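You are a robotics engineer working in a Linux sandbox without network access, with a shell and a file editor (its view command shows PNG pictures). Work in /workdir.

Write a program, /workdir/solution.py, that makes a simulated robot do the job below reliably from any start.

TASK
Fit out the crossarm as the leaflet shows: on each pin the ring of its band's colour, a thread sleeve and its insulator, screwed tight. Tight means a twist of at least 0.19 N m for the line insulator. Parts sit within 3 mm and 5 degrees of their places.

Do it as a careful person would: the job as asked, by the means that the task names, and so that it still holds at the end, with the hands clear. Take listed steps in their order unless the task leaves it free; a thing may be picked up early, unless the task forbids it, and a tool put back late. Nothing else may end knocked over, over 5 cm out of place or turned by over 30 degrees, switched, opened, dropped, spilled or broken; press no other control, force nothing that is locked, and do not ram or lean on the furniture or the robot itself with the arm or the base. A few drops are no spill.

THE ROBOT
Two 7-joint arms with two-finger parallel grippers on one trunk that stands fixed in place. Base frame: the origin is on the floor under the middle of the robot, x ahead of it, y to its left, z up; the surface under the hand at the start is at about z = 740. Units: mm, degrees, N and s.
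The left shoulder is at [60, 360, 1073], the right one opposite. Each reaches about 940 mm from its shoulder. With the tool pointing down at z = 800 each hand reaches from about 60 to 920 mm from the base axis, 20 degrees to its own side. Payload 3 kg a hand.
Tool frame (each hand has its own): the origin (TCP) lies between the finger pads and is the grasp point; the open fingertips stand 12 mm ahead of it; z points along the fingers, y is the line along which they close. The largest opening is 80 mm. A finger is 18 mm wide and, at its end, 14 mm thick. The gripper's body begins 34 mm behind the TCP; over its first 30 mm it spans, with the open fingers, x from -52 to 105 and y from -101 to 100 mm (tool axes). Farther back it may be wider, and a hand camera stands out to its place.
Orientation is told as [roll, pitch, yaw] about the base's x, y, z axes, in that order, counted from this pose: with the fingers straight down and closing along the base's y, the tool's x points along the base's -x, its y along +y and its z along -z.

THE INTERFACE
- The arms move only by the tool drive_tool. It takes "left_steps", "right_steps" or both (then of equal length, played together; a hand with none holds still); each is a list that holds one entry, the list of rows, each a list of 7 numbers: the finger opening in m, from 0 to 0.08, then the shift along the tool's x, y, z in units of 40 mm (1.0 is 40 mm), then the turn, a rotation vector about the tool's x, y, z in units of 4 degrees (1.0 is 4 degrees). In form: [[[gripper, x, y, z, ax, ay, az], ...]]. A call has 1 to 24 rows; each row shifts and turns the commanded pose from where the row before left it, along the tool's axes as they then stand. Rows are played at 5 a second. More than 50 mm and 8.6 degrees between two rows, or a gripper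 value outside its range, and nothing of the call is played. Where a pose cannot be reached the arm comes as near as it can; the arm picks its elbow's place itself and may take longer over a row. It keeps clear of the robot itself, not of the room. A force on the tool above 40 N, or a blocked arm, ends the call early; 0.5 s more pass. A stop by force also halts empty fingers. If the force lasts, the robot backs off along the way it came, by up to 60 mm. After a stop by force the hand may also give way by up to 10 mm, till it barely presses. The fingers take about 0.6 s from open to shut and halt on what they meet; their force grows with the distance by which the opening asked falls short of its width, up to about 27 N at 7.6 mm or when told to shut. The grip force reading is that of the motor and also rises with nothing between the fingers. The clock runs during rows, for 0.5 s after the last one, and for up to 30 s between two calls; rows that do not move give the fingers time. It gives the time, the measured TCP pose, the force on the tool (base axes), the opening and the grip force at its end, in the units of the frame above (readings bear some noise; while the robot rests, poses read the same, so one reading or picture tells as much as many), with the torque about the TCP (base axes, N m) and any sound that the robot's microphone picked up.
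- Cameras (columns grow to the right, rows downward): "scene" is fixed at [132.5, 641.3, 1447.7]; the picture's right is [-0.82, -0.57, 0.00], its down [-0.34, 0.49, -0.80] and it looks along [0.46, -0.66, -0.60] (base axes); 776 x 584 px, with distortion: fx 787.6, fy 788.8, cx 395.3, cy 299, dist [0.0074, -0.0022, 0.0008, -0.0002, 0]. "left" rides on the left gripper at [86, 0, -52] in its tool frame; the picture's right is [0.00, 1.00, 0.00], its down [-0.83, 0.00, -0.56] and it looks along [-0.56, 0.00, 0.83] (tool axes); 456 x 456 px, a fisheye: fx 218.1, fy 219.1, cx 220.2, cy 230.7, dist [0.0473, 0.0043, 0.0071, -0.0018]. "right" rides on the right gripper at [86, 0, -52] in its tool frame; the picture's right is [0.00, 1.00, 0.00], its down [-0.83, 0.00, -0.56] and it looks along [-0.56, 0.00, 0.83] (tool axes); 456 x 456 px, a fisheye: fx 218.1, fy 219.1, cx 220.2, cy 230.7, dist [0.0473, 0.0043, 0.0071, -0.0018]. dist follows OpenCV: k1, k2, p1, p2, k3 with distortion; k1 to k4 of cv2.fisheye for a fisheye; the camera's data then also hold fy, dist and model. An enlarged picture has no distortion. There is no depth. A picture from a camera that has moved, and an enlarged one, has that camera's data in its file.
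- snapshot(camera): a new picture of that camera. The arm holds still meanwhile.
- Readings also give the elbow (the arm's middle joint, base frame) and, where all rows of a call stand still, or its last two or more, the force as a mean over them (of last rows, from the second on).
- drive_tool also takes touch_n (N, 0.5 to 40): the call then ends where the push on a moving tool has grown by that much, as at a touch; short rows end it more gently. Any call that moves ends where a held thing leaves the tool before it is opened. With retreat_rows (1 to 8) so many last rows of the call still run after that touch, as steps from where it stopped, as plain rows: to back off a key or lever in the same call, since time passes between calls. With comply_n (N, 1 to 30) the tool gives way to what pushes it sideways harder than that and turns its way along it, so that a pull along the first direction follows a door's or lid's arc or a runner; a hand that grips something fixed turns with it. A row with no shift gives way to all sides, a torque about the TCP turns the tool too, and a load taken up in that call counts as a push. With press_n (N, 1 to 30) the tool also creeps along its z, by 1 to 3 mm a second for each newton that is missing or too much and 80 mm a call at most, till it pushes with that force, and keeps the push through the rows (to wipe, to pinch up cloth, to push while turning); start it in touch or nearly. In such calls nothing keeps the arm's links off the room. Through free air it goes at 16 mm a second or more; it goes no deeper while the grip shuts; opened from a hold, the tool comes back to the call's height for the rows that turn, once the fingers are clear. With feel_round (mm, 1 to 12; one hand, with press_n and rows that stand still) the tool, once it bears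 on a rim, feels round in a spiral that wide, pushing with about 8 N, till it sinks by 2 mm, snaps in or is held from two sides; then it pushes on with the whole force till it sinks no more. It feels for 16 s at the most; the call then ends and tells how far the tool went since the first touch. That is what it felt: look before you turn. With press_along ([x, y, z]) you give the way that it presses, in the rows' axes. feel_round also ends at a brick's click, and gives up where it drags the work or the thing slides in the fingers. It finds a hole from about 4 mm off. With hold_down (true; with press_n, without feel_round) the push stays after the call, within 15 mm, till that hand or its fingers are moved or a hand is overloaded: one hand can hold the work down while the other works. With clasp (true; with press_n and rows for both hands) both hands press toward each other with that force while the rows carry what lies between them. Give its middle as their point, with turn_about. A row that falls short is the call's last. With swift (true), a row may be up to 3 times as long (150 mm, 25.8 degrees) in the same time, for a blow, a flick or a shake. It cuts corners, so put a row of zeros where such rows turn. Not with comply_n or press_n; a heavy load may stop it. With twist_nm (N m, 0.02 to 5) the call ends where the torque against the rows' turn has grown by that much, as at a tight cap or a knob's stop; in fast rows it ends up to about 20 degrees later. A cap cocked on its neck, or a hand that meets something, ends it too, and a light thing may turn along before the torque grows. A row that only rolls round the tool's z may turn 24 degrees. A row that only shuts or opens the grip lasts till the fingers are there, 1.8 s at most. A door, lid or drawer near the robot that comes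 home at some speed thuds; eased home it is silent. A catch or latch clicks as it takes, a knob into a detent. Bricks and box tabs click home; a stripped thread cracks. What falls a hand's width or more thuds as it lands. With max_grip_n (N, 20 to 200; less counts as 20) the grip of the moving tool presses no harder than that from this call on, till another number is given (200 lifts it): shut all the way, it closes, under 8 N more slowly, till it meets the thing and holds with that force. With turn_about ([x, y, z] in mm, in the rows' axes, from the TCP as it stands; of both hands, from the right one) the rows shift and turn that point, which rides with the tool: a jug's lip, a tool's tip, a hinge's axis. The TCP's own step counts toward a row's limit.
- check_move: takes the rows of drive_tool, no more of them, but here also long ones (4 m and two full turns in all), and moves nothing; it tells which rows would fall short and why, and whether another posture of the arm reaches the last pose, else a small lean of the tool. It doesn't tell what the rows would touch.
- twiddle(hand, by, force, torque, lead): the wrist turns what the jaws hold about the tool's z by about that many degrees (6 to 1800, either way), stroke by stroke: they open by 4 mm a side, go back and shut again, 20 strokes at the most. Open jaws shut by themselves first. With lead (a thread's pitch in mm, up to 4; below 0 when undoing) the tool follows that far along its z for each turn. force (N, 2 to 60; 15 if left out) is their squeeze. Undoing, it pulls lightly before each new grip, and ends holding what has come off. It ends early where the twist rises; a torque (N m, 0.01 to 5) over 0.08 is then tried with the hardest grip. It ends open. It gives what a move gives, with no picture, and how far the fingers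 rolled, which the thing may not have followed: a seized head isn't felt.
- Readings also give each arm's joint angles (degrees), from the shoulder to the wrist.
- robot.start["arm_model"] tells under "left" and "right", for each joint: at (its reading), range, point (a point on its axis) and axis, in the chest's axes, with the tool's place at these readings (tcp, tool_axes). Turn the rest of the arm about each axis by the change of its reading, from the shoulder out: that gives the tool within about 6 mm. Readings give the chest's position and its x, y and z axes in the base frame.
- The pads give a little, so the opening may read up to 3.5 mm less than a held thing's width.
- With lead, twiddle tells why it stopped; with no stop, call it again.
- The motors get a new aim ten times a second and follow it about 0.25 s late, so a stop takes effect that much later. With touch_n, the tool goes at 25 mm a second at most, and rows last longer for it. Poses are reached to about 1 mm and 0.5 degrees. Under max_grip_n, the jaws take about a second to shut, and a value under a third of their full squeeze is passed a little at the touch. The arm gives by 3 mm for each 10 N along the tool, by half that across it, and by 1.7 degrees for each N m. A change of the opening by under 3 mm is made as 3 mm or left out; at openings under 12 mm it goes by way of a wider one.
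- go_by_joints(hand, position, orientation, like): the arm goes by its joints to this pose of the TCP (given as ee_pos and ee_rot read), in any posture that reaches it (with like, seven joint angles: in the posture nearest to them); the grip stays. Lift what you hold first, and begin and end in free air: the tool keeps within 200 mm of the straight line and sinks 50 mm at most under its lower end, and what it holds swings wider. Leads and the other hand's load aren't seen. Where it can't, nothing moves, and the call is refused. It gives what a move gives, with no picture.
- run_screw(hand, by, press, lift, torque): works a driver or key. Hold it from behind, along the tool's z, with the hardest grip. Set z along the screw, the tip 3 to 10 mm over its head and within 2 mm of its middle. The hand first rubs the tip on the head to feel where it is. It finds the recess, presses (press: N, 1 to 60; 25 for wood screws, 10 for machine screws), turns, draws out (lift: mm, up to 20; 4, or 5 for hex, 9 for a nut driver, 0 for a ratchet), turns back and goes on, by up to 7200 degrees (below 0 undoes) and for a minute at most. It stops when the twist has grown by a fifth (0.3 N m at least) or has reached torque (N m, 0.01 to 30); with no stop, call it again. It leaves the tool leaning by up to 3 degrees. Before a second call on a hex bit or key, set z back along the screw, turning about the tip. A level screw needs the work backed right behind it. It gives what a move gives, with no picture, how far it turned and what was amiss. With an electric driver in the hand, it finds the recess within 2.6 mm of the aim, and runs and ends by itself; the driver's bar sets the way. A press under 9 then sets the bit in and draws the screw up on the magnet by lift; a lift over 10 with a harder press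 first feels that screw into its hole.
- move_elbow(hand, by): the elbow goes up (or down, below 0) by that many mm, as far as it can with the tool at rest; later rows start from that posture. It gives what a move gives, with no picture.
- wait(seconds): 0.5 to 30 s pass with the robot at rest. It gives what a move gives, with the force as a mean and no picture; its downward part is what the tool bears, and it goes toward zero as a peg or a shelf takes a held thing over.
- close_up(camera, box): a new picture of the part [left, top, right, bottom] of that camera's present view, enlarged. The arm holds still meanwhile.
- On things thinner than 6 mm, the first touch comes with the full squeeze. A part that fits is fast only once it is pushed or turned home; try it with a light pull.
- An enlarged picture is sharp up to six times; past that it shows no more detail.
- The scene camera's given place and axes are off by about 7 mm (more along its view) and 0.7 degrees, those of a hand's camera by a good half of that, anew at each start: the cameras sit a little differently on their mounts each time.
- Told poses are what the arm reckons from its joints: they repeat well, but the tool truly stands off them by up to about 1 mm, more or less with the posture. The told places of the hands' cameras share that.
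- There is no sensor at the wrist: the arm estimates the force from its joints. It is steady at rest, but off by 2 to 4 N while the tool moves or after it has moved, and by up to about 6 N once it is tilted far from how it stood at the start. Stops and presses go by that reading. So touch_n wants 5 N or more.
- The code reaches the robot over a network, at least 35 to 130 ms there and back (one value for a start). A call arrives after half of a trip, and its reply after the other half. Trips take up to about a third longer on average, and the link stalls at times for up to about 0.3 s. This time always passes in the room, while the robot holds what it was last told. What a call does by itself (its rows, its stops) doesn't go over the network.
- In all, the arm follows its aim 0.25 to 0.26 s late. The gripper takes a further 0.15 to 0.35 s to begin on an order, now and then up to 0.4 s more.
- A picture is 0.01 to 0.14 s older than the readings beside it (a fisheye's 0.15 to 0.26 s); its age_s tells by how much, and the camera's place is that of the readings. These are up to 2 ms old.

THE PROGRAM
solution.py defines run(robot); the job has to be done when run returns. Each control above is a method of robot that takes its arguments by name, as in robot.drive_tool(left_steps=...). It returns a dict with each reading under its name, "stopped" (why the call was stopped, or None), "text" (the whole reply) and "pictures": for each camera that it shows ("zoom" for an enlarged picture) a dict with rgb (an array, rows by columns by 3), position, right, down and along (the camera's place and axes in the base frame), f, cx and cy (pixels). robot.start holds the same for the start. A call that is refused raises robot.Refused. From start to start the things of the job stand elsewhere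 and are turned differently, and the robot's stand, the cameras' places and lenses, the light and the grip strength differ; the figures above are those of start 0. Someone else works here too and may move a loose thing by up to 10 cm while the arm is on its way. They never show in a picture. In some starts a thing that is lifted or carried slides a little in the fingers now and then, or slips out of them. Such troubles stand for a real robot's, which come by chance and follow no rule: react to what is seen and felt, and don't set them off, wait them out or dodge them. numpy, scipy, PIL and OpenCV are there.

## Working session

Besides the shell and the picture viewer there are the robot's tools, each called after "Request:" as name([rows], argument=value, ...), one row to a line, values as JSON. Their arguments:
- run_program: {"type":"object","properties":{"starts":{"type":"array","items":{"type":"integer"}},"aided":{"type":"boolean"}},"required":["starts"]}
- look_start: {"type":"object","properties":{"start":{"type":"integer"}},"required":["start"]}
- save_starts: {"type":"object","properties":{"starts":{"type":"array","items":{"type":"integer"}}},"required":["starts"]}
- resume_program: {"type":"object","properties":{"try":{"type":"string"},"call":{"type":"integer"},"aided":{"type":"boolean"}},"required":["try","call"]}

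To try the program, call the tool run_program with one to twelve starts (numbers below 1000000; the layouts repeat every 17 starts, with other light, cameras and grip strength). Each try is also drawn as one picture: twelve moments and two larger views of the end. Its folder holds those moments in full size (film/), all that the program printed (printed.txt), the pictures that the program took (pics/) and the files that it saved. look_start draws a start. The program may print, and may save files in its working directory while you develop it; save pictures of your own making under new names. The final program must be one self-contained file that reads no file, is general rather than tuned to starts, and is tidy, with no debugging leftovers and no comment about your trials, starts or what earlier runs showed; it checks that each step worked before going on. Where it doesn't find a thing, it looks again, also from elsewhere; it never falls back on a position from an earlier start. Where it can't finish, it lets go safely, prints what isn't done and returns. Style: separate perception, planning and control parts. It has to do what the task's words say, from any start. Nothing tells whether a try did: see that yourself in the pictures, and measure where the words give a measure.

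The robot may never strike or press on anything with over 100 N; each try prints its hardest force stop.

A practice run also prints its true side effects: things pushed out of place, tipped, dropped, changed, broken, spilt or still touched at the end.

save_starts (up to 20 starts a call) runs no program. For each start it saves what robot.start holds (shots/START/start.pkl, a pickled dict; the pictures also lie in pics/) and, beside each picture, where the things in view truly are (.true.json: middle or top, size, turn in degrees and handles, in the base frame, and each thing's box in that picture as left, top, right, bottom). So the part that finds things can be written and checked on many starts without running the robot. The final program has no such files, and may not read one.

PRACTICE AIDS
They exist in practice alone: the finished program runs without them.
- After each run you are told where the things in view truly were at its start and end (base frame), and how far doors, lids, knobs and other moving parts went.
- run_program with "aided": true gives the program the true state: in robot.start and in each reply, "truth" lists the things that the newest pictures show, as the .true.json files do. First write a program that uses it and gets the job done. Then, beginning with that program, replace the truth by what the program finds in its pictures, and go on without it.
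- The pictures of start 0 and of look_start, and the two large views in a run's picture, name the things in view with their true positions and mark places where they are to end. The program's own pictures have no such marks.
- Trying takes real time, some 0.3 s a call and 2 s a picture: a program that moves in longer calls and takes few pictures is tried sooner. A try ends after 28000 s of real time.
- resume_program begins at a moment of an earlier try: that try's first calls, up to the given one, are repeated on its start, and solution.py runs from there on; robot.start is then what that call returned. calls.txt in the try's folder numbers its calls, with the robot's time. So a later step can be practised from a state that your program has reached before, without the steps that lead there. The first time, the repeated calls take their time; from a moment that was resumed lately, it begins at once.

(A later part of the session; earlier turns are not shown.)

Request:
run_program(starts=[200,201,202,203,204,205,206,207,208,209,210,211])

```text
start 200: the program ran to its end; ended at 1227 s after 463 calls; force stops 0; side effects: none; picture: runs/048_start200/film.png
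truly, at the start (base frame, mm): phase ring middle [729.0, -64.0, 748.0], turned -51.0 degrees; thread sleeve middle [497.0, 65.0, 755.0], turned -110.0 degrees; phase ring middle [536.0, 403.0, 748.0], turned 43.0 degrees; thread sleeve middle [788.0, -131.0, 755.0], turned -109.0 degrees; phase ring middle [579.0, 180.0, 748.0], turned 160.0 degrees; thread sleeve middle [560.0, 50.0, 755.0], turned 76.0 degrees; phase ring middle [743.0, 22.0, 748.0], turned 37.0 degrees; thread sleeve middle [541.0, 120.0, 755.0], turned -125.0 degrees; line insulator middle [776.0, 492.0, 782.0], turned 6.0 degrees; line insulator middle [379.0, -117.0, 782.0], turned 146.0 degrees; line insulator middle [817.0, -247.0, 782.0], turned 48.0 degrees; line insulator middle [727.0, 241.0, 782.0], turned -91.0 degrees
truly, at the end (base frame, mm): phase ring middle [620.0, 219.0, 806.0], turned -20.0 degrees; thread sleeve middle [620.0, -180.0, 867.0], turned -107.0 degrees; phase ring middle [620.0, 20.0, 806.0], turned 46.0 degrees; phase ring middle [620.0, -181.0, 806.0], turned -89.0 degrees; line insulator middle [620.0, 420.0, 866.0], turned 0.0 degrees; line insulator middle [620.0, 220.0, 866.0], turned -159.0 degrees; line insulator middle [620.0, 20.0, 866.0], turned 68.0 degrees; line insulator middle [620.0, -180.0, 866.0], turned 107.0 degrees
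setback: stopped in row 4 (right hand): the held thing left the tool
setback: stopped in row 10 (left hand): the held thing left the tool
setback: the sleeve did not go onto the green pin
setback: the left arm fell short by 22 mm and 0 degrees
setback: the left arm fell short by 19 mm and 1 degrees
setback: the left arm fell short by 17 mm and 0 degrees
done

start 201: the program ran to its end; ended at 789 s after 315 calls; force stops 0; side effects: none; picture: runs/048_start201/film.png
truly, at the start (base frame, mm): phase ring middle [491.0, -17.0, 748.0], turned -85.0 degrees; thread sleeve middle [617.0, 16.0, 755.0], turned -60.0 degrees; phase ring middle [651.0, 167.0, 748.0], turned -72.0 degrees; thread sleeve middle [405.0, 143.0, 755.0], turned 47.0 degrees; phase ring middle [524.0, 166.0, 748.0], turned 56.0 degrees; thread sleeve middle [533.0, 92.0, 755.0], turned -173.0 degrees; phase ring middle [450.0, -131.0, 748.0], turned 40.0 degrees; thread sleeve middle [684.0, 37.0, 755.0], turned -14.0 degrees; line insulator middle [725.0, 434.0, 782.0], turned -54.0 degrees; line insulator middle [680.0, -112.0, 782.0], turned -57.0 degrees; line insulator middle [840.0, -231.0, 782.0], turned -120.0 degrees; line insulator middle [441.0, 351.0, 782.0], turned 106.0 degrees
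truly, at the end (base frame, mm): phase ring middle [571.0, 370.0, 806.0], turned -126.0 degrees; thread sleeve middle [570.0, -230.0, 867.0], turned 0.0 degrees; phase ring middle [570.0, 170.0, 806.0], turned -116.0 degrees; thread sleeve middle [571.0, 370.0, 867.0], turned 77.0 degrees; phase ring middle [570.0, -31.0, 806.0], turned 153.0 degrees; phase ring middle [570.0, -230.0, 806.0], turned 60.0 degrees; line insulator middle [570.0, 370.0, 866.0], turned -54.0 degrees; line insulator middle [570.0, 170.0, 866.0], turned -44.0 degrees; line insulator middle [570.0, -30.0, 866.0], turned -98.0 degrees; line insulator middle [441.0, 351.0, 782.0], turned 106.0 degrees
setback: the fingers did not get the ring
setback: the insulator is out of sight
setback: the insulator is out of sight
setback: the insulator is out of sight
setback: the insulator is out of sight
setback: the insulator is out of sight
setback: the insulator is out of sight
setback: the insulator is out of sight
setback: the insulator is out of sight
setback: the insulator is out of sight
setback: the insulator is out of sight
setback: the insulator is out of sight
setback: the insulator is out of sight
setback: the insulator is out of sight
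setback: the insulator is out of sight
setback: the insulator is out of sight
setback: the insulator is out of sight
setback: the insulator is out of sight
setback: the insulator is out of sight
setback: the insulator is out of sight
setback: the insulator is out of sight
setback: the insulator is out of sight
setback: the insulator is out of sight
setback: the insulator is out of sight
setback: the insulator is out of sight
setback: the insulator is out of sight
setback: the insulator is out of sight
setback: the insulator is out of sight
not done: the insulator on the blue pin

start 202: the program ran to its end; ended at 943 s after 373 calls; force stops 1, the hardest at 535 N; side effects: none; picture: runs/048_start202/film.png
truly, at the start (base frame, mm): phase ring middle [536.0, 34.0, 748.0], turned -81.0 degrees; thread sleeve middle [464.0, 65.0, 755.0], turned 87.0 degrees; phase ring middle [448.0, 225.0, 748.0], turned 50.0 degrees; thread sleeve middle [545.0, 122.0, 755.0], turned 51.0 degrees; phase ring middle [541.0, -79.0, 748.0], turned 31.0 degrees; thread sleeve middle [489.0, -252.0, 755.0], turned -137.0 degrees; phase ring middle [684.0, 28.0, 748.0], turned -1.0 degrees; thread sleeve middle [514.0, -137.0, 755.0], turned -5.0 degrees; line insulator middle [691.0, 338.0, 782.0], turned 145.0 degrees; line insulator middle [749.0, -87.0, 782.0], turned 105.0 degrees; line insulator middle [740.0, -294.0, 782.0], turned -37.0 degrees; line insulator middle [720.0, 112.0, 782.0], turned -79.0 degrees
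truly, at the end (base frame, mm): phase ring middle [621.0, 320.0, 806.0], turned -103.0 degrees; phase ring middle [620.0, 120.0, 806.0], turned 31.0 degrees; phase ring middle [620.0, -79.0, 806.0], turned 91.0 degrees; phase ring middle [620.0, -281.0, 806.0], turned 43.0 degrees; line insulator middle [620.0, 320.0, 866.0], turned 136.0 degrees; line insulator middle [620.0, 120.0, 866.0], turned 164.0 degrees; line insulator middle [620.0, -80.0, 866.0], turned -17.0 degrees; line insulator middle [620.0, -280.0, 866.0], turned -55.0 degrees
setback: the insulator is no longer in the hand
done

start 203: the program ran to its end; ended at 940 s after 345 calls; force stops 0; side effects: none; picture: runs/048_start203/film.png
truly, at the start (base frame, mm): phase ring middle [484.0, -84.0, 748.0], turned 90.0 degrees; thread sleeve middle [710.0, -44.0, 755.0], turned 179.0 degrees; phase ring middle [510.0, 87.0, 748.0], turned -153.0 degrees; thread sleeve middle [682.0, 12.0, 755.0], turned 22.0 degrees; phase ring middle [414.0, 112.0, 748.0], turned 62.0 degrees; thread sleeve middle [455.0, -198.0, 755.0], turned 39.0 degrees; phase ring middle [611.0, -85.0, 748.0], turned 22.0 degrees; thread sleeve middle [665.0, -376.0, 755.0], turned 95.0 degrees; line insulator middle [678.0, 361.0, 782.0], turned 96.0 degrees; line insulator middle [686.0, -241.0, 782.0], turned -149.0 degrees; line insulator middle [339.0, -196.0, 782.0], turned -71.0 degrees; line insulator middle [773.0, 251.0, 782.0], turned -175.0 degrees; leaflet middle [860.0, -23.0, 873.0], turned -89.0 degrees
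truly, at the end (base frame, mm): phase ring middle [569.0, 270.0, 806.0], turned -161.0 degrees; phase ring middle [570.0, 70.0, 806.0], turned 133.0 degrees; phase ring middle [570.0, -130.0, 806.0], turned 48.0 degrees; phase ring middle [570.0, -331.0, 806.0], turned 74.0 degrees; thread sleeve middle [571.0, -330.0, 867.0], turned 6.0 degrees; line insulator middle [570.0, 270.0, 866.0], turned 67.0 degrees; line insulator middle [570.0, -130.0, 866.0], turned -134.0 degrees; line insulator middle [570.0, 70.0, 866.0], turned -42.0 degrees; line insulator middle [570.0, -330.0, 866.0], turned 96.0 degrees
done

start 204: the program ran to its end; ended at 900 s after 321 calls; force stops 0; side effects: none; picture: runs/048_start204/film.png
truly, at the start (base frame, mm): phase ring middle [652.0, -66.0, 748.0], turned -134.0 degrees; thread sleeve middle [633.0, 15.0, 755.0], turned 92.0 degrees; phase ring middle [404.0, 84.0, 748.0], turned 161.0 degrees; thread sleeve middle [528.0, -49.0, 755.0], turned 104.0 degrees; phase ring middle [474.0, 169.0, 748.0], turned 162.0 degrees; thread sleeve middle [453.0, -149.0, 755.0], turned -146.0 degrees; phase ring middle [704.0, -376.0, 748.0], turned 51.0 degrees; thread sleeve middle [537.0, 73.0, 755.0], turned -6.0 degrees; line insulator middle [710.0, 307.0, 782.0], turned -7.0 degrees; line insulator middle [690.0, -166.0, 782.0], turned -138.0 degrees; line insulator middle [422.0, -250.0, 782.0], turned 165.0 degrees; line insulator middle [690.0, 190.0, 782.0], turned -119.0 degrees; leaflet middle [864.0, -30.0, 873.0], turned -90.0 degrees
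truly, at the end (base frame, mm): phase ring middle [571.0, 270.0, 806.0], turned 179.0 degrees; thread sleeve middle [570.0, 70.0, 867.0], turned 17.0 degrees; phase ring middle [570.0, 71.0, 806.0], turned 180.0 degrees; thread sleeve middle [570.0, -130.0, 867.0], turned 178.0 degrees; phase ring middle [571.0, -130.0, 806.0], turned 90.0 degrees; phase ring middle [569.0, -330.0, 806.0], turned 55.0 degrees; thread sleeve middle [570.0, 270.0, 867.0], turned 113.0 degrees; line insulator middle [570.0, 270.0, 866.0], turned -21.0 degrees; line insulator middle [570.0, 70.0, 866.0], turned -101.0 degrees; line insulator middle [570.0, -130.0, 866.0], turned 177.0 degrees; line insulator middle [570.0, -330.0, 866.0], turned -146.0 degrees
done

start 205: the program ran to its end; ended at 913 s after 333 calls; force stops 0; side effects: none; picture: runs/048_start205/film.png
truly, at the start (base frame, mm): phase ring middle [414.0, 56.0, 748.0], turned -143.0 degrees; thread sleeve middle [679.0, 300.0, 755.0], turned 117.0 degrees; phase ring middle [616.0, 105.0, 748.0], turned 43.0 degrees; thread sleeve middle [499.0, 249.0, 755.0], turned 26.0 degrees; phase ring middle [481.0, 123.0, 748.0], turned 12.0 degrees; thread sleeve middle [508.0, 59.0, 755.0], turned 160.0 degrees; phase ring middle [625.0, 173.0, 748.0], turned 148.0 degrees; thread sleeve middle [688.0, 9.0, 755.0], turned 19.0 degrees; line insulator middle [836.0, 462.0, 782.0], turned -115.0 degrees; line insulator middle [369.0, -96.0, 782.0], turned 11.0 degrees; line insulator middle [764.0, -238.0, 782.0], turned 164.0 degrees; line insulator middle [358.0, 339.0, 782.0], turned -13.0 degrees
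truly, at the end (base frame, mm): phase ring middle [569.0, 420.0, 806.0], turned -87.0 degrees; phase ring middle [570.0, 220.0, 806.0], turned -16.0 degrees; phase ring middle [571.0, 20.0, 806.0], turned -57.0 degrees; phase ring middle [570.0, -180.0, 806.0], turned 7.0 degrees; line insulator middle [570.0, 420.0, 866.0], turned -142.0 degrees; line insulator middle [570.0, 220.0, 866.0], turned 58.0 degrees; line insulator middle [570.0, 20.0, 866.0], turned -169.0 degrees; line insulator middle [570.0, -180.0, 866.0], turned -145.0 degrees
done

start 206: the program ran to its end; ended at 944 s after 360 calls; force stops 0; side effects: none; picture: runs/048_start206/film.png
truly, at the start (base frame, mm): phase ring middle [661.0, -56.0, 748.0], turned 98.0 degrees; thread sleeve middle [524.0, 67.0, 755.0], turned 136.0 degrees; phase ring middle [531.0, 255.0, 748.0], turned -116.0 degrees; thread sleeve middle [766.0, 120.0, 755.0], turned -22.0 degrees; phase ring middle [558.0, 4.0, 748.0], turned 48.0 degrees; thread sleeve middle [679.0, 123.0, 755.0], turned -124.0 degrees; phase ring middle [713.0, -348.0, 748.0], turned 101.0 degrees; thread sleeve middle [708.0, 67.0, 755.0], turned 99.0 degrees; line insulator middle [764.0, 382.0, 782.0], turned 63.0 degrees; line insulator middle [717.0, -200.0, 782.0], turned 174.0 degrees; line insulator middle [578.0, -383.0, 782.0], turned 73.0 degrees; line insulator middle [728.0, 224.0, 782.0], turned -102.0 degrees
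truly, at the end (base frame, mm): phase ring middle [620.0, 320.0, 806.0], turned 49.0 degrees; phase ring middle [620.0, 119.0, 806.0], turned -174.0 degrees; phase ring middle [619.0, -80.0, 806.0], turned 114.0 degrees; line insulator middle [620.0, 320.0, 866.0], turned 58.0 degrees; line insulator middle [620.0, 120.0, 866.0], turned -152.0 degrees; line insulator middle [620.0, -80.0, 866.0], turned 100.0 degrees; line insulator middle [620.0, -280.0, 866.0], turned -127.0 degrees
setback: the hand met something on its way to the ring
done

start 207: the program ran to its end; ended at 922 s after 339 calls; force stops 0; side effects: none; picture: runs/048_start207/film.png
truly, at the start (base frame, mm): phase ring middle [349.0, -50.0, 748.0], turned 82.0 degrees; thread sleeve middle [653.0, -2.0, 755.0], turned 82.0 degrees; phase ring middle [525.0, 51.0, 748.0], turned -30.0 degrees; thread sleeve middle [639.0, 80.0, 755.0], turned -18.0 degrees; phase ring middle [467.0, 117.0, 748.0], turned -26.0 degrees; thread sleeve middle [417.0, -34.0, 755.0], turned -6.0 degrees; phase ring middle [472.0, -34.0, 748.0], turned 144.0 degrees; thread sleeve middle [483.0, -141.0, 755.0], turned 44.0 degrees; line insulator middle [662.0, 443.0, 782.0], turned -108.0 degrees; line insulator middle [687.0, -107.0, 782.0], turned -86.0 degrees; line insulator middle [687.0, -317.0, 782.0], turned -90.0 degrees; line insulator middle [695.0, 294.0, 782.0], turned 92.0 degrees; leaflet middle [852.0, 17.0, 873.0], turned -88.0 degrees
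truly, at the end (base frame, mm): phase ring middle [569.0, 170.0, 806.0], turned -94.0 degrees; phase ring middle [570.0, -29.0, 806.0], turned -90.0 degrees; line insulator middle [570.0, 370.0, 866.0], turned -133.0 degrees; line insulator middle [570.0, 170.0, 866.0], turned -15.0 degrees; line insulator middle [570.0, -30.0, 866.0], turned -55.0 degrees; line insulator middle [570.0, -230.0, 866.0], turned 33.0 degrees
done

start 208: the program ran to its end; ended at 926 s after 357 calls; force stops 0; side effects: none; picture: runs/048_start208/film.png
truly, at the start (base frame, mm): phase ring middle [550.0, 173.0, 748.0], turned -147.0 degrees; thread sleeve middle [485.0, 146.0, 755.0], turned 34.0 degrees; phase ring middle [460.0, 299.0, 748.0], turned -108.0 degrees; thread sleeve middle [517.0, 265.0, 755.0], turned 111.0 degrees; phase ring middle [532.0, 68.0, 748.0], turned 14.0 degrees; thread sleeve middle [767.0, 288.0, 755.0], turned -77.0 degrees; phase ring middle [771.0, 138.0, 748.0], turned -3.0 degrees; thread sleeve middle [701.0, 82.0, 755.0], turned 24.0 degrees; line insulator middle [796.0, 502.0, 782.0], turned 12.0 degrees; line insulator middle [715.0, -44.0, 782.0], turned -74.0 degrees; line insulator middle [433.0, -34.0, 782.0], turned -127.0 degrees; line insulator middle [567.0, 489.0, 782.0], turned -127.0 degrees
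truly, at the end (base frame, mm): phase ring middle [620.0, 420.0, 806.0], turned 174.0 degrees; phase ring middle [620.0, 220.0, 806.0], turned -109.0 degrees; phase ring middle [621.0, 20.0, 806.0], turned -68.0 degrees; phase ring middle [620.0, -180.0, 806.0], turned -58.0 degrees; line insulator middle [620.0, 420.0, 866.0], turned -1.0 degrees; line insulator middle [620.0, 20.0, 866.0], turned -77.0 degrees; line insulator middle [620.0, 220.0, 866.0], turned -95.0 degrees; line insulator middle [620.0, -180.0, 866.0], turned 27.0 degrees
done

start 209: the program ran to its end; ended at 892 s after 332 calls; force stops 0; side effects: none; picture: runs/048_start209/film.png
truly, at the start (base frame, mm): phase ring middle [451.0, -108.0, 748.0], turned 54.0 degrees; thread sleeve middle [751.0, 102.0, 755.0], turned 1.0 degrees; phase ring middle [815.0, 24.0, 748.0], turned 102.0 degrees; thread sleeve middle [621.0, 190.0, 755.0], turned -50.0 degrees; phase ring middle [549.0, -79.0, 748.0], turned 7.0 degrees; thread sleeve middle [541.0, -460.0, 755.0], turned 164.0 degrees; phase ring middle [504.0, -287.0, 748.0], turned 36.0 degrees; thread sleeve middle [610.0, -88.0, 755.0], turned 102.0 degrees; line insulator middle [829.0, 255.0, 782.0], turned -149.0 degrees; line insulator middle [783.0, -304.0, 782.0], turned -109.0 degrees; line insulator middle [646.0, -568.0, 782.0], turned -35.0 degrees; line insulator middle [733.0, -146.0, 782.0], turned -53.0 degrees
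truly, at the end (base frame, mm): phase ring middle [670.0, 170.0, 806.0], turned 55.0 degrees; thread sleeve middle [670.0, -30.0, 867.0], turned -71.0 degrees; phase ring middle [669.0, -30.0, 806.0], turned 159.0 degrees; thread sleeve middle [670.0, 170.0, 867.0], turned -110.0 degrees; phase ring middle [670.0, -229.0, 806.0], turned 55.0 degrees; thread sleeve middle [671.0, -430.0, 867.0], turned -179.0 degrees; phase ring middle [670.0, -430.0, 806.0], turned 61.0 degrees; thread sleeve middle [670.0, -230.0, 867.0], turned 165.0 degrees; line insulator middle [670.0, 170.0, 866.0], turned -156.0 degrees; line insulator middle [670.0, -30.0, 866.0], turned -68.0 degrees; line insulator middle [670.0, -230.0, 866.0], turned -3.0 degrees; line insulator middle [670.0, -430.0, 866.0], turned -8.0 degrees
setback: the fingers did not get the ring
done

start 210: the program ran to its end; ended at 950 s after 361 calls; force stops 0; side effects: none; picture: runs/048_start210/film.png
truly, at the start (base frame, mm): phase ring middle [461.0, 228.0, 748.0], turned -36.0 degrees; thread sleeve middle [527.0, -18.0, 755.0], turned 86.0 degrees; phase ring middle [735.0, 114.0, 748.0], turned -64.0 degrees; thread sleeve middle [497.0, 155.0, 755.0], turned -163.0 degrees; phase ring middle [715.0, -31.0, 748.0], turned 130.0 degrees; thread sleeve middle [671.0, 108.0, 755.0], turned 87.0 degrees; phase ring middle [577.0, 94.0, 748.0], turned 108.0 degrees; thread sleeve middle [465.0, -260.0, 755.0], turned -39.0 degrees; line insulator middle [727.0, 328.0, 782.0], turned -151.0 degrees; line insulator middle [737.0, -173.0, 782.0], turned -32.0 degrees; line insulator middle [751.0, -337.0, 782.0], turned 77.0 degrees; line insulator middle [736.0, 208.0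, 782.0], turned -90.0 degrees
truly, at the end (base frame, mm): phase ring middle [620.0, 320.0, 806.0], turned -19.0 degrees; phase ring middle [620.0, 120.0, 806.0], turned 11.0 degrees; phase ring middle [620.0, -80.0, 806.0], turned -155.0 degrees; phase ring middle [620.0, -281.0, 806.0], turned 152.0 degrees; line insulator middle [620.0, 320.0, 866.0], turned -152.0 degrees; line insulator middle [620.0, 120.0, 866.0], turned -10.0 degrees; line insulator middle [620.0, -80.0, 866.0], turned 100.0 degrees; line insulator middle [620.0, -280.0, 866.0], turned 165.0 degrees
done

start 211: the program ran to its end; ended at 934 s after 351 calls; force stops 0; side effects: none; picture: runs/048_start211/film.png
truly, at the start (base frame, mm): phase ring middle [476.0, 7.0, 748.0], turned -112.0 degrees; thread sleeve middle [668.0, 218.0, 755.0], turned -163.0 degrees; phase ring middle [709.0, 95.0, 748.0], turned -20.0 degrees; thread sleeve middle [437.0, 195.0, 755.0], turned -33.0 degrees; phase ring middle [552.0, 117.0, 748.0], turned 82.0 degrees; thread sleeve middle [749.0, -82.0, 755.0], turned 28.0 degrees; phase ring middle [544.0, -34.0, 748.0], turned 179.0 degrees; thread sleeve middle [600.0, -407.0, 755.0], turned 27.0 degrees; line insulator middle [686.0, 363.0, 782.0], turned 136.0 degrees; line insulator middle [486.0, -250.0, 782.0], turned -106.0 degrees; line insulator middle [752.0, -392.0, 782.0], turned 154.0 degrees; line insulator middle [755.0, 203.0, 782.0], turned 100.0 degrees
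truly, at the end (base frame, mm): phase ring middle [620.0, 270.0, 806.0], turned -119.0 degrees; phase ring middle [620.0, 70.0, 806.0], turned 73.0 degrees; phase ring middle [620.0, -130.0, 806.0], turned -7.0 degrees; thread sleeve middle [621.0, -330.0, 867.0], turned -1.0 degrees; line insulator middle [620.0, 270.0, 866.0], turned 154.0 degrees; line insulator middle [620.0, 70.0, 866.0], turned -82.0 degrees; line insulator middle [620.0, -130.0, 866.0], turned -179.0 degrees; line insulator middle [620.0, -330.0, 866.0], turned 29.0 degrees
done
```

```bash
cd /workdir; ls runs/048_start202 runs/048_start202/film | head -40; grep -n -i "force\|stopped" runs/048_start202/calls.txt | head; sed -n 1,5p runs/048_start202/calls.txt | cut -c1-300
```

```text
runs/048_start202:
calls.txt
film
film.png
pics
printed.txt
solution.py

runs/048_start202/film:
00_0s.png
01_25s.png
02_63s.png
03_88s.png
04_113s.png
05_159s.png
06_202s.png
07_287s.png
08_356s.png
09_505s.png
10_823s.png
11_943s.png
1 2.6 s drive_tool
2 4.0 s drive_tool
3 4.0 s snapshot
4 6.0 s drive_tool
5 6.0 s snapshot
```

```bash
cd /workdir; sed -n 330,900p solution.py
```

```text
    def pixels_per_mm(self, point):
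        return self.focal[0] / np.linalg.norm(point - self.camera.origin)

    @cached_property
    def smooth(self):
        return cv2.GaussianBlur(self.rgb.astype(np.float32), (0, 0), 0.6 if "model" in self.picture else 1.0)

    @cached_property
    def _log_colour(self):
        logs = np.log(self.smooth + 6)
        return np.stack([logs[..., 0] - logs[..., 1], logs[..., 1] - logs[..., 2], logs.max(-1)], -1)

    @cached_property
    def chroma(self):
        return np.ptp(np.log(self.smooth + 6), axis=-1)

    def _measure_table(self):
        """The table's colour, as the commonest beige where the table should be."""
        grid = np.mgrid[250:900:12, -550:550:12].reshape(2, -1).T
        pixels = self.project(np.c_[grid, np.full(len(grid), TABLE_Z)])
        colours = sample(self._log_colour, pixels[self.shows(pixels)])
        beige = colours[(np.abs(colours[:, 0] - 0.11) < 0.17) & (np.abs(colours[:, 1] - 0.28) < 0.2)]
        if len(beige) < 50:
            return np.array([0.11, 0.27, 5.0])
        bright = beige[beige[:, 2] > np.percentile(beige[:, 2], 25)]
        return np.median(bright[bright[:, 1] > np.percentile(bright[:, 1], 25)], 0)

    def looks_like(self, material):
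        if material not in self._looks:
            relative = np.moveaxis(self._log_colour - self.table_colour, -1, 0)
            self._looks[material] = LOOKS_LIKE[material](*relative).astype(np.float32)
        return self._looks[material]

    def hull(self, piece):
        """The outline of a convex piece; long edges bend in a fisheye, so they are divided."""
        if self.fisheye and len(piece) <= 12:
            t = np.linspace(0, 1, 13)[:, None, None, None]
            piece = (piece[:, None] * t + piece[None] * (1 - t)).reshape(-1, 3)
        if not self.fisheye:
            piece = self._in_front(piece)
        if len(piece) < 3:
            return np.zeros((0, 2), np.float32)
        return cv2.convexHull(np.clip(self.project(piece), -2e4, 2e4).astype(np.float32))[:, 0]

    def _in_front(self, piece, near=15.0):
        """The part of a convex piece that lies before the camera."""
        depth = self.camera.local(piece)[:, 2] - near
        before, behind = depth > 0, depth <= 0
        if not behind.any() or len(piece) > 12:
            return piece[before]
        share = depth[before, None] / (depth[before, None] - depth[None, behind])
        cuts = piece[before, None] + share[..., None] * (piece[None, behind] - piece[before, None])
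        return np.vstack([piece[before], cuts.reshape(-1, 3)])

    def silhouette(self, pieces, grow=0):
        mask = np.zeros(self.rgb.shape[:2], np.uint8)
        for piece in pieces:
            for slab in self._slabs(piece):
                hull = self.hull(slab)
                if len(hull):
                    cv2.fillConvexPoly(mask, np.round(hull * 8).astype(np.int32), 1, shift=3)
        if grow:
            mask = cv2.dilate(mask, cv2.getStructuringElement(cv2.MORPH_ELLIPSE, (2 * grow + 1,) * 2))
        return mask > 0

    def _slabs(self, piece):
        """A long prism looks concave in a fisheye: cut it into short ones."""
        if not self.fisheye or len(piece) not in (6, 8):
            return [piece]
        one, other = np.split(piece, 2)
        cuts = [one + t * (other - one) for t in np.linspace(0, 1, 2 + int(np.linalg.norm(other[0] - one[0]) / 60))]
        return [np.vstack(pair) for pair in zip(cuts, cuts[1:])]

    @cached_property
    def blind(self):
        """Pixels outside the lens's circle or covered by the camera's own hand."""
        mask = np.zeros(self.rgb.shape[:2], bool)
        if self.fisheye:
            rows, columns = np.indices(mask.shape)
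            mask |= np.hypot(columns - self.centre[0], rows - self.centre[1]) > 1.19 * self.focal[0]
        if self.tool is not None:
            boxes = finger_boxes(self.opening) + [((-19, y, -60), (19, y + 34, -PALM)) for y in range(-102, 102, 34)]
            mask |= self.silhouette([self.tool.apply(box_corners(*box)) for box in boxes], grow=4)
        return mask

    def shows(self, pixels, hidden=None):
        hidden = self.blind if hidden is None else hidden | self.blind
        index = np.round(np.clip(pixels, 0, self.size - 1)).astype(int)
        return np.all((pixels >= 1) & (pixels <= self.size - 2), -1) & ~hidden[index[..., 1], index[..., 0]]

    def share(self, material, points, hidden=None):
        """How much the visible ones of these points look like the material, and how many are visible."""
        pixels = self.project(points)
        visible = self.shows(pixels, hidden)
        total = (sample(self.looks_like(material), pixels) * visible).sum(-1)
        return total / np.maximum(visible.sum(-1), 1), visible.mean(-1)


def level_grid(xs, ys, z):
    x, y = np.meshgrid(xs, ys, indexing="ij")
    return np.stack([x, y, np.full(x.shape, z)], -1)


def level_map(views, material, grid):
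    """How much each point of a grid looks like the material, as a mean over the views."""
    total, count = np.zeros(grid.shape[:-1]), np.zeros(grid.shape[:-1])
    for view in views:
        pixels = view.project(grid)
        weight = view.shows(pixels) * (np.linalg.norm(grid - view.camera.origin, axis=-1) / 400) ** -3
        total += weight * sample(view.looks_like(material), pixels)
        count += weight
    return (total / np.maximum(count, 0.15)).astype(np.float32)


def peaks(score, grid, count, least, apart):
    """The highest spots of a score over a grid, as (point, score), at least so many cells apart."""
    score, found = score.copy(), []
    while len(found) < count and score.max() > least:
        i, j = np.unravel_index(score.argmax(), score.shape)
        near = np.s_[max(i - apart // 2, 0):i + apart // 2 + 1, max(j - apart // 2, 0):j + apart // 2 + 1]
        weight = np.maximum(score[near] - 0.7 * score[i, j], 0)[..., None]
        found.append(((grid[near] * weight).sum((0, 1)) / weight.sum(), score[i, j]))
        cv2.circle(score, (int(j), int(i)), apart, 0, -1)
    return found


def find_pins(views):
    """The four pins, in their order along the crossarm, from its coloured bands; or None."""
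    grid = level_grid(np.arange(250, 1000, 4.0), np.arange(-750, 750, 4.0), BAR_TOP)
    options = []
    for colour in BAND_COLOURS:
        seen = level_map(views, colour, grid)
        score = cv2.blur(seen, (17, 11)) - cv2.blur(seen, (35, 35))
        options.append([(colour, *peak) for peak in peaks(score, grid, 6, 0.2, 12)])
    best, best_cost = None, np.inf
    for bands in itertools.product(*options):
        points = np.array([point for _, point, _ in bands])
        middle = points.mean(0)
        along = np.linalg.svd(points - middle)[2][0]
        along *= -1 if along[1] > 0 else 1
        order = np.argsort(points @ along)
        ideal = middle + (np.arange(4)[:, None] - 1.5) * PIN_SPACING * along
        misfit = np.linalg.norm(points[order] - ideal, axis=1).max()
        cost = misfit - 20 * sum(score for _, _, score in bands)
        if misfit < 20 and cost < best_cost:
            best_cost = cost
            best = [Pin(bands[k][0], Pose(at_height(point, TABLE_Z), turn(UP, bearing(along))))
                    for k, point in zip(order, ideal)]
    return best


def find_leaflet(views, bar):
    """The leaflet's frame (middle of its front foot, x toward its back); or None."""
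    away = bar.axes[:, 1] * np.sign(bar.axes[0, 1])
    across = np.linspace(-1, 1, 15) * (LEAFLET_HALF_WIDTH - 6)
    paper = np.array([(LEAFLET_LEAN * z / LEAFLET_HEIGHT, y, z) for z in (6, 14, 45) for y in across])
    around = np.array([(x, y, 0) for x in (-7, -16) for y in across]
                      + [(x, side * (LEAFLET_HALF_WIDTH + gap), 0)
                         for x in (-4, 4) for side in (-1, 1) for gap in (6, 14, 22)])
    facing = [view for view in views if np.linalg.norm((view.camera.origin - bar.origin)[:2]) < 300]
    centre, best = np.array([230.0, 0, 0]), 0.0
    for spans, steps in (((140, 220, 16), (8, 20, 4)), ((8, 20, 4), (2, 4, 1))):
        tries = centre + np.array(list(itertools.product(
            *[np.arange(-span, span + 1, step) for span, step in zip(spans, steps)])))
        origins = bar.origin + tries[:, :1] * away + tries[:, 1:2] * bar.axes[:, 0]
        axes = Rotation.from_euler("z", bearing(away) + tries[:, 2:], degrees=True).as_matrix()
        score, count = np.zeros(len(tries)), np.zeros(len(tries))
        for view in facing:
            white, seen = view.share("white", origins[:, None] + paper @ axes.transpose(0, 2, 1))
            beside, _ = view.share("white", origins[:, None] + around @ axes.transpose(0, 2, 1))
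            score += seen * (white - beside)
            count += seen
        score /= np.maximum(count, 1.0)
        k = score.argmax()
        centre, best, pose = tries[k], score[k], Pose(origins[k], axes[k])
    return pose if best > 0.35 else None


def outline(view, pose, shape, count=90):
    """Points on the silhouette of a shape, in its own frame, and their outward normals in the picture."""
    pieces = [pose.apply(piece) for piece in shape]
    points, normals = [], []
    for piece, placed in zip(shape, pieces):
        pixels = view.project(placed)
        loop = cv2.convexHull(pixels.astype(np.float32), returnPoints=False)[:, 0]
        loop = np.append(loop, loop[0])
        sides = np.diff(pixels[loop], axis=0)
        lengths = np.maximum(np.linalg.norm(sides, axis=1), 1e-9)
        at = (np.arange(count) + 0.5) * lengths.sum() / count
        k = np.minimum(np.searchsorted(np.cumsum(lengths), at), len(lengths) - 1)
        short = ((np.cumsum(lengths)[k] - at) / lengths[k])[:, None]
        points.append(piece[loop[k]] * short + piece[loop[k + 1]] * (1 - short))
        normals.append(sides[k, ::-1] * [1, -1] / lengths[k, None])
    points, normals = np.vstack(points), np.vstack(normals)
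    if len(shape) == 1:
        return points, normals
    outer = view.shows(view.project(pose.apply(points)) + 2 * normals, view.silhouette(pieces))
    return points[outer], normals[outer]


@dataclass(eq=False)
class Edges:
    """Points on a thing's outline, in its own frame, and where one view shows them."""
    view: View
    points: np.ndarray
    normals: np.ndarray
    found: np.ndarray
    scale: float
    sought: int

    def misses(self, pose):
        """By how many mm the thing's outline would miss these edges in that pose."""
        return ((self.view.project(pose.apply(self.points)) - self.found) * self.normals).sum(1) / self.scale


def best_shift(view, pixels, normals, material, reach, depth, hidden=None):
    """The shift within reach at which the material lies inside an outline and ends at it."""
    steps = np.linspace(-reach, reach, 2 * int(reach / depth * 1.5) + 3)
    shifts = np.stack(np.meshgrid(steps, steps), -1).reshape(-1, 1, 2)
    inner, outer = pixels + shifts - depth * normals, pixels + shifts + depth * normals
    contrast = sample(view.looks_like(material), inner) - sample(view.looks_like(material), outer)
    visible = view.shows(inner, hidden) & view.shows(outer, hidden)
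    return shifts[(contrast * visible).sum(1).argmax(), 0]


def trace(view, pose, points, normals, reach, material=None, hidden=None, search=0.0):
    """Seek the edges within reach mm of an outline, after shifting it by up to search mm as a whole."""
    pixels, scale = view.project(pose.apply(points)), view.pixels_per_mm(pose.apply(points).mean(0))
    if search:
        pixels = pixels + best_shift(view, pixels, normals, material, search * scale, max(2 * scale, 1.5), hidden)
    gap, reach = max(0.5 * scale, 2.0), max(reach * scale, 2.0)
    visible = view.shows(pixels + gap * normals, hidden) & view.shows(pixels - gap * normals, hidden)
    pixels, points, normals = pixels[visible], points[visible], normals[visible]
    offsets = np.arange(-reach, reach + 0.25, 0.5)
    lines, across = pixels[:, None] + offsets[:, None] * normals[:, None], normals[:, None]
    strength = np.linalg.norm(sample(view.smooth, lines + across) - sample(view.smooth, lines - across), axis=-1)
    if material:
        looks = view.looks_like(material)
        strength *= ramp(sample(looks, lines - gap * across) - sample(looks, lines + gap * across), 0.05, 0.4)
    peak, top = strength.argmax(1), strength.max(1, keepdims=True, initial=1e-6)
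    weight = np.maximum(strength - 0.6 * top, 0) * (np.abs(np.arange(len(offsets)) - peak[:, None]) <= 4)
    offset = (weight @ offsets) / np.maximum(weight.sum(1), 1e-9)
    good = (top[:, 0] > 5) & (peak > 0) & (peak < len(offsets) - 1)
    return Edges(view, points[good], normals[good], (pixels + offset[:, None] * normals)[good], scale, len(points))


def fit(misses, spread, start, slack):
    """Robust least squares. spread is how far each unknown is expected to lie from zero."""
    def residuals(unknowns):
        miss = misses(unknowns)
        return np.r_[miss / np.sqrt(slack ** 2 + np.abs(miss) * slack + 0.25 * miss ** 2), unknowns / spread]
    return least_squares(residuals, start, x_scale=spread, max_nfev=30).x


def band_outline(view, pin_pose):
    """The ends of a pin's band, and the side of it that is turned away from the camera."""
    top, far = BAR_TOP - TABLE_Z, -np.sign(pin_pose.local(view.camera.origin)[1])
    ends = [((end * BAND_HALF_LENGTH, y, top), (end, 0, 0)) for end in (-1, 1) for y in np.linspace(-15, 15, 16)]
    side = [((x, far * (BAR_HALF_WIDTH - 0.6), top - 0.6), (0, far, 0)) for x in np.linspace(-31, 31, 32)]
    points, outward = np.array(ends + side).transpose(1, 0, 2)
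    pixels = view.project(pin_pose.apply(points))
    along = view.project(pin_pose.apply(points + np.cross(outward, UP))) - pixels
    normals = along[:, ::-1] * [1, -1] / np.linalg.norm(along, axis=1, keepdims=True)
    outer = view.project(pin_pose.apply(points + outward)) - pixels
    return points, normals * np.sign((normals * outer).sum(1, keepdims=True))


def trace_pin(view, pin, pose, reach, search):
    """The edges of a bare pin's band and, once its place is nearly known, of its nut and shank."""
    steel = [pose.apply(piece) for piece in [NUT_SHAPE, *PIN_SHAPE]]
    scale = view.pixels_per_mm(at_height(pose.origin, BAR_TOP))
    hidden = None if search else view.silhouette(steel, grow=int(reach * scale))
    edges = [trace(view, pose, *band_outline(view, pose), reach, pin.colour, hidden, search)]
    if not search:
        edges.append(trace(view, pose, *outline(view, pose, [NUT_SHAPE, *PIN_SHAPE], 60), reach))
    return edges


def calibrate(looks, mount):
    """Fit a hand camera's mount and the pins' places to close views, given as (view, pin).

    Returns the mount, each pin's pose as this hand reckons it, and the share of the edges that agree.
    """
    pins = list(dict.fromkeys(pin for _, pin in looks))

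    def placed(unknowns):
        for view, _ in looks:
            view.set_mount(unknowns[:6])
        return {pin: pin.pose @ Pose(at_height(shift, 0), turn(UP, unknowns[6]))
                for pin, shift in zip(pins, unknowns[7:].reshape(-1, 2))}

    def misses(unknowns):
        poses = placed(unknowns)
        return np.concatenate([edges.misses(poses[pin]) for pin, edges in traced])

    spread = np.r_[[1.5] * 3, [0.15] * 3, 1.0, [10.0] * 2 * len(pins)]
    unknowns = np.r_[mount, np.zeros(1 + 2 * len(pins))]
    for reach, search, slack in ((3, 22, 1.0), (3, 5, 0.6), (2, 0, 0.4), (1.2, 0, 0.3)):
        poses = placed(unknowns)
        traced = [(pin, edges) for view, pin in looks for edges in trace_pin(view, pin, poses[pin], reach, search)]
        unknowns = fit(misses, spread, unknowns, slack)
    agree = (np.abs(misses(unknowns)) < 0.6).sum() / max(sum(edges.sought for _, edges in traced), 1)
    return unknowns[:6], placed(unknowns), agree


def contrast(view, part, hidden):
    """How well a part's colour ends at its outline, and which share of that outline is visible."""
    points, normals = outline(view, part.pose, SHAPE[part.kind], 40)
    pixels, depth = view.project(part.pose.apply(points)), max(2.5 * view.pixels_per_mm(part.middle), 1.5)
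    inner, outer = pixels - depth * normals, pixels + depth * normals
    visible = view.shows(inner, hidden) & view.shows(outer, hidden)
    if not visible.any():
        return 0.0, 0.0
    looks = view.looks_like(part.colour)
    return (sample(looks, inner) - sample(looks, outer))[visible].mean(), visible.sum() / max(len(visible), 40)


def spot_part(view, colour, place, hidden):
    """The standing part near a place that fits a wide view best."""
    kind = KIND_OF[colour]
    part = Part(colour, resting(kind, place))
    points, normals = outline(view, part.pose, SHAPE[kind], 40)
    scale = view.pixels_per_mm(part.middle)
    shift = best_shift(view, view.project(part.pose.apply(points)), normals, colour,
                       (0.5 * RADIUS[kind] + 3) * scale, max(2.5 * scale, 1.5), hidden)
    part.pose = resting(kind, view.on_level(view.project(part.middle) + shift, part.middle[2]))
    sharp, visible = contrast(view, part, hidden)
    part.quality = sharp * min(visible / 0.8, 1) * np.interp(scale, (0.3, 0.6, 1.2), (0.5, 0.9, 1))
    return part


def note_parts(bench, view):
    """Bring the bench's list of loose parts up to date with a wide view."""
    hidden, cell = view.silhouette(bench.fixed_pieces(), grow=3), 3.0
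    for kind in STEPS[::-1]:
        grid = level_grid(np.arange(200, 1000, cell), np.arange(-720, 720, cell), TABLE_Z + HEIGHT[kind] / 2)
        pixels, size = view.project(grid), 2 * int(0.8 * RADIUS[kind] / cell) + 1
        usable = view.shows(pixels, hidden) & (np.linalg.norm(grid - view.camera.origin, axis=-1) < 620)
        covered = []
        for colour in (colour for colour in KIND_OF if KIND_OF[colour] == kind):
            seen = sample(view.looks_like(colour), pixels) * usable
            score = cv2.blur(seen, (size, size)) - cv2.blur(seen, (4 * size + 1, 4 * size + 1))
            found = [spot_part(view, colour, place, hidden) for place, _ in peaks(score, grid, 6, 0.25, size)]
            known = [part for part in bench.parts if part.colour == colour]
            for part in known:
                sharp, visible = contrast(view, part, hidden)
                if visible > 0.7 and view.pixels_per_mm(part.middle) > 0.5:
                    part.quality = min(part.quality, sharp + 0.1)
            kept = []
            for part in sorted(found + known, key=lambda part: -part.quality):
                if part.quality > 0.2 and all(np.linalg.norm(part.middle - other.middle) > 1.7 * RADIUS[kind]
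                                              for other in kept):
                    kept.append(part)
            kept = kept[:bench.still_loose(colour)]
            bench.parts = [part for part in bench.parts if part not in known] + kept
            covered += [piece for part in kept for piece in part.pieces()]
        if kind == "insulator":
            hidden = hidden | view.silhouette(covered, grow=1)


def fit_part(looks, colour, placed, spread, search):
    """Fit a part to close views, given as (view, hidden). placed(unknowns) is its pose."""
    shape, unknowns = SHAPE[KIND_OF[colour]], np.zeros(len(spread))

    def misses(unknowns):
        pose = placed(unknowns)
        return np.concatenate([edges.misses(pose) for edges in traced])

    for reach, shift, slack in ((3, search, 1.0), (3, 0, 0.6), (1.5, 0, 0.4)):
        pose = placed(unknowns)
        traced = [trace(view, pose, *outline(view, pose, shape), reach, colour, hidden, shift)
                  for view, hidden in looks]
        unknowns = fit(misses, np.array(spread, float), unknowns, slack)
    tolerance = 0.5 + RADIUS[KIND_OF[colour]] / 60
    agree = (np.abs(misses(unknowns)) < tolerance).sum() / max(sum(edges.sought for edges in traced), 35 * len(looks))
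    return Part(colour, placed(unknowns), agree)


def is_reversed(views, sleeve):
    """Whether a sleeve's open end is where its flat top is taken to be: the bore is shaded unevenly."""
    def facing(view):
        return unit(view.camera.origin - sleeve.middle) @ sleeve.pose.axis

    view = max(views, key=lambda view: abs(facing(view)))
    sees_top = facing(view) > 0
    disc = lathe([(radius, HEIGHT["sleeve"] * sees_top) for radius in (2, 4, 6)], 24)
    shade = np.log(sample(view.smooth, view.project(sleeve.pose.apply(disc)))[:, 0] + 6)
    slope = np.c_[disc[:, :2], np.ones(len(disc))]
    uneven = shade - slope @ np.linalg.lstsq(slope, shade, rcond=None)[0]
    return (shade.std() > 0.065 and uneven.std() > 0.015) == sees_top


def fit_resting(looks, part, tilts, leaning=False):
    """The pose on the table that fits close views of a part best: with one of these tilts, or leaning near one."""
    def fit_from(tilt, direction):
        return fit_part(looks, part.colour, lambda change: resting(
            part.kind, part.middle + at_height(change, 0), tilt + leaning * change[3], direction + change[2]),
            spread=(15, 15, 20, 15), search=0.5 * RADIUS[part.kind] + 6)

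    starts = [(tilt, direction) for tilt in tilts for direction in (range(0, 360, 30) if tilt % 180 else [0])]
    return max(itertools.starmap(fit_from, starts), key=lambda fitted: fitted.quality)


def fit_fallen(looks, part):
    """The pose of a part that may stand, lie, or lean on something."""
    fitted = fit_resting(looks, part, RESTING_TILTS[part.kind])
    if fitted.quality < 0.65:
        leaning = fit_resting(looks, part, (60, 80, 100, 120), leaning=True)
        if leaning.quality > fitted.quality + 0.15:
            return leaning
    return fitted


def support(view, colour, pixels, normals, scale):
    """How clearly a part of this colour ends at an outline, for each of an array of outlines."""
    gap = max(0.6 * scale, 1.5) * normals
    inner, outer = sample(view.smooth, pixels - gap), sample(view.smooth, pixels + gap)
    step = np.linalg.norm(inner - outer, axis=-1) / (np.linalg.norm(inner + outer, axis=-1) / 2 + 25)
    within, beyond = (sample(view.looks_like(colour), pixels + way * gap) for way in (-5, 2.5))
    visible = view.shows(pixels - 2 * gap) & view.shows(pixels + 2 * gap)
    clear = ramp(step, 0.03, 0.15) * (1 - 0.8 * beyond) * (0.5 + 0.5 * within)
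    return (clear * visible).sum(-1) / (visible.sum(-1) + 8)


def best_match(view, colour, pose, shifts, doubt=0.0):
    """The part in this pose, moved by the shift that the view supports most once its doubt is taken off."""
    points, normals = outline(view, pose, SHAPE[KIND_OF[colour]], 50)
    pixels = view.project(pose.apply(points) + shifts[:, None])
    score = support(view, colour, pixels, normals, view.pixels_per_mm(Part(colour, pose).middle)) - doubt
    return Part(colour, pose.shifted(shifts[score.argmax()]), score.max())


def fit_held(view, held):
    """A held part in the tool's frame; the same one unless it has clearly slid or swung between the pads."""
    closing = view.tool.axes[:, 1]
    slides = np.array(list(itertools.product(np.arange(-3, 16.0), np.arange(-12, 13.0), (-0.7, 0, 0.7))))
    shifts = slides @ [-UP, np.cross(UP, closing), closing]
    matches = []
    for swing in range(-30, 31, 3):
        change = np.sqrt((slides[:, 0] / 6) ** 2 + (slides[:, 1] / 3) ** 2 + (swing / 8) ** 2)
        pose = view.tool @ Pose(np.zeros(3), turn([0, 1, 0], swing)) @ held.pose
        matches.append(best_match(view, held.colour, pose, shifts, doubt=0.3 * change / (change + 2)))
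    best = max(matches, key=lambda match: match.quality)
    unmoved = best_match(view, held.colour, view.tool @ held.pose, shifts[np.linalg.norm(shifts, axis=1) < 1.7])
    if best.quality < max(unmoved.quality + 0.12, 0.25):
        return held
    return replace(best, pose=view.tool.inverse() @ best.pose)


def ring_height(view, colour, place):
    """How high the foot of a ring on a pin is, from the near rim of its hole; or None."""
    toward = bearing(view.camera.origin - place)
    rim = np.array([heading(toward + angle) for angle in np.linspace(-45, 45, 15)]) * RING_HOLE + 15 * UP
    heights = np.arange(BAR_TOP - 30, PIN_TOP - 16, 0.5)
    points = rim + np.array([at_height(place, z) for z in heights])[:, None]
    steel, ring = ([sample(view.chroma, view.project(points + way * dz * UP)) for dz in (1.5, 4, 7, 10)]
                   for way in (1, -1))
    step = (np.mean(ring, 0) - np.max(steel, 0)).mean(1) * view.share(colour, points - 5 * UP)[0]
    height = heights[step.argmax()] if step.max() > 0.12 else 0
    return height if height > BAR_TOP - 4 else None


def height_on_pin(view, colour, place):
    """How high the foot of a part on a pin is; None if the view shows no such part there."""
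    kind, play = KIND_OF[colour], (-1.2, -0.6, 0, 0.6, 1.2)
    if kind == "ring":
        return ring_height(view, colour, place)
    matches = []
    for z in np.arange(SEAT_Z[kind] - 4, PIN_TOP + 4, 8):
        shifts = np.array(list(itertools.product(play, play, np.arange(-4, 4, 0.5))))
        matches.append(best_match(view, colour, Pose(at_height(place, z)), shifts,
                                  doubt=0.03 * np.linalg.norm(shifts[:, :2], axis=1)))
    best = max(matches, key=lambda match: match.quality)
    return best.pose.origin[2] if best.quality > 0.38 else None


# ============================================================================
# Planning
# ============================================================================

SIDE = {"left": 1, "right": -1}
SHOULDER = {hand: np.array([60.0, 360.0 * side, 1073.0]) for hand, side in SIDE.items()}
WRIST_BEHIND, WRIST_ASIDE, WRIST_RADIUS = 207.0, 88.0, 62.0
WRIST_REACH, REACH_COSTS = (200, 290, 665, 700), (6, 0, 0, 2)
PARKING_PLACE = {hand: np.array([450.0, 540.0 * side, 1100.0]) for hand, side in SIDE.items()}
COLUMN_CLEARANCE, PARKED_CLEARANCE = 220.0, 300.0   # of a hand's flange from either arm's foot, and from the other hand
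ROLL_MIDDLE, ROLL_HALF_RANGE = 45.0, 145.0

# The first height is preferred: a sleeve is best held below its top rim, which can catch on a pad.
GRIP_HEIGHTS = {"ring": (8,), "sleeve": (17.5, 30), "insulator": (67,)}
STRAIGHT_SIDE = {"ring": (4, 12), "sleeve": (4, 25), "insulator": (63, 70)}     # heights at which pads hold
PITCHES = (0, 10, -10, 20, -20, 30, -30, 40, 50)
RELEASE_Z = {"ring": PIN_STEP - 15, "sleeve": SEAT_Z["sleeve"], "insulator": SEAT_Z["insulator"] + THREAD_LENGTH}
ABOVE_PIN = PIN_TOP + 14
ABOVE_PARTS = TABLE_Z + HEIGHT["insulator"] + 12


def tool_pose(point, yaw, lean=np.zeros(3)):
    """The tool pointing down, turned by yaw, then leaned by a level rotation vector."""
    return Pose(np.array(point, float),
                Rotation.from_rotvec(lean, degrees=True).as_matrix() @ turn(UP, yaw) @ TOOL_DOWN)


def pitched(pose, degrees):
    """The tool swung about the line on which it closes; above 0 its camera rises."""
    return Pose(pose.origin, pose.axes @ turn([0, 1, 0], degrees))


def middle_yaw(hand, point):
    """The yaw at which the wrist's last joint is in the middle of its range."""
    return bearing(point - SHOULDER[hand]) - SIDE[hand] * ROLL_MIDDLE


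def lean_and_yaw(hand, pose):
    lean = shortest_turn(-UP, pose.axis)
    middle = middle_yaw(hand, pose.origin)
    yaw = middle + wrap(bearing(-lean.T @ pose.axes[:, 0]) - middle)
    return Rotation.from_matrix(lean).as_rotvec(degrees=True), yaw


def swing(hand, start, goal, roll=None):
    """Lean and yaw at both ends of a move, so that the wrist rolls the way round that its joint allows."""
    (lean0, yaw0), (lean1, yaw1) = lean_and_yaw(hand, start), lean_and_yaw(hand, goal)
    if roll is not None:
        by_joint = bearing(start.origin - SHOULDER[hand]) + SIDE[hand] * roll
        yaw0 = by_joint + wrap(yaw0 - by_joint)
    if abs(wrap(yaw1 - yaw0)) < 5:
        yaw1 = yaw0 + wrap(yaw1 - yaw0)
    return np.r_[lean0, yaw0], np.r_[lean1, yaw1]


def between(start, goal, angles, shares):
    """Poses at these shares of the way from start to goal; angles is their swing."""
    turns = [angles[0] + share * (angles[1] - angles[0]) for share in shares]
    return [tool_pose(start.origin + share * (goal.origin - start.origin), turned[3], turned[:3])
            for share, turned in zip(shares, turns)]


def wrist_of(hand, pose):
    flange = pose.origin - WRIST_BEHIND * pose.axis
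    inward = SHOULDER[hand] - flange
    return flange + WRIST_ASIDE * unit(inward - (inward @ pose.axis) * pose.axis)


def crowds_robot(hand, pose):
    x, y, _ = pose.origin - WRIST_BEHIND * pose.axis
    keep_off = [(shoulder, COLUMN_CLEARANCE) for shoulder in SHOULDER.values()]
    keep_off += [(place, PARKED_CLEARANCE) for other, place in PARKING_PLACE.items() if other != hand]
    return any(np.hypot(x - place[0], y - place[1]) < clearance for place, clearance in keep_off)


def strain(hand, pose):
    """A cost that grows as a pose nears the arm's limits, and is infinite beyond them."""
    stretch = np.linalg.norm(wrist_of(hand, pose) - SHOULDER[hand])
    if not WRIST_REACH[0] < stretch < WRIST_REACH[-1] or crowds_robot(hand, pose):
        return np.inf
    lean, yaw = lean_and_yaw(hand, pose)
    roll, lean = abs(yaw - middle_yaw(hand, pose.origin)) / ROLL_HALF_RANGE, np.linalg.norm(lean)
    if roll > 1 or lean > 100:
        return np.inf
    return roll ** 4 + roll / 4 + lean / 15 + (lean / 45) ** 2 + np.interp(stretch, WRIST_REACH, REACH_COSTS)


def box_surface(low, high, spacing):
    counts = np.ceil((np.array(high) - low) / spacing).astype(int) + 1
    points = np.stack(np.meshgrid(*map(np.linspace, low, high, counts)), -1).reshape(-1, 3)
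    return points[np.any(np.isclose(points, low) | np.isclose(points, high), axis=1)]


@lru_cache(maxsize=None)
```

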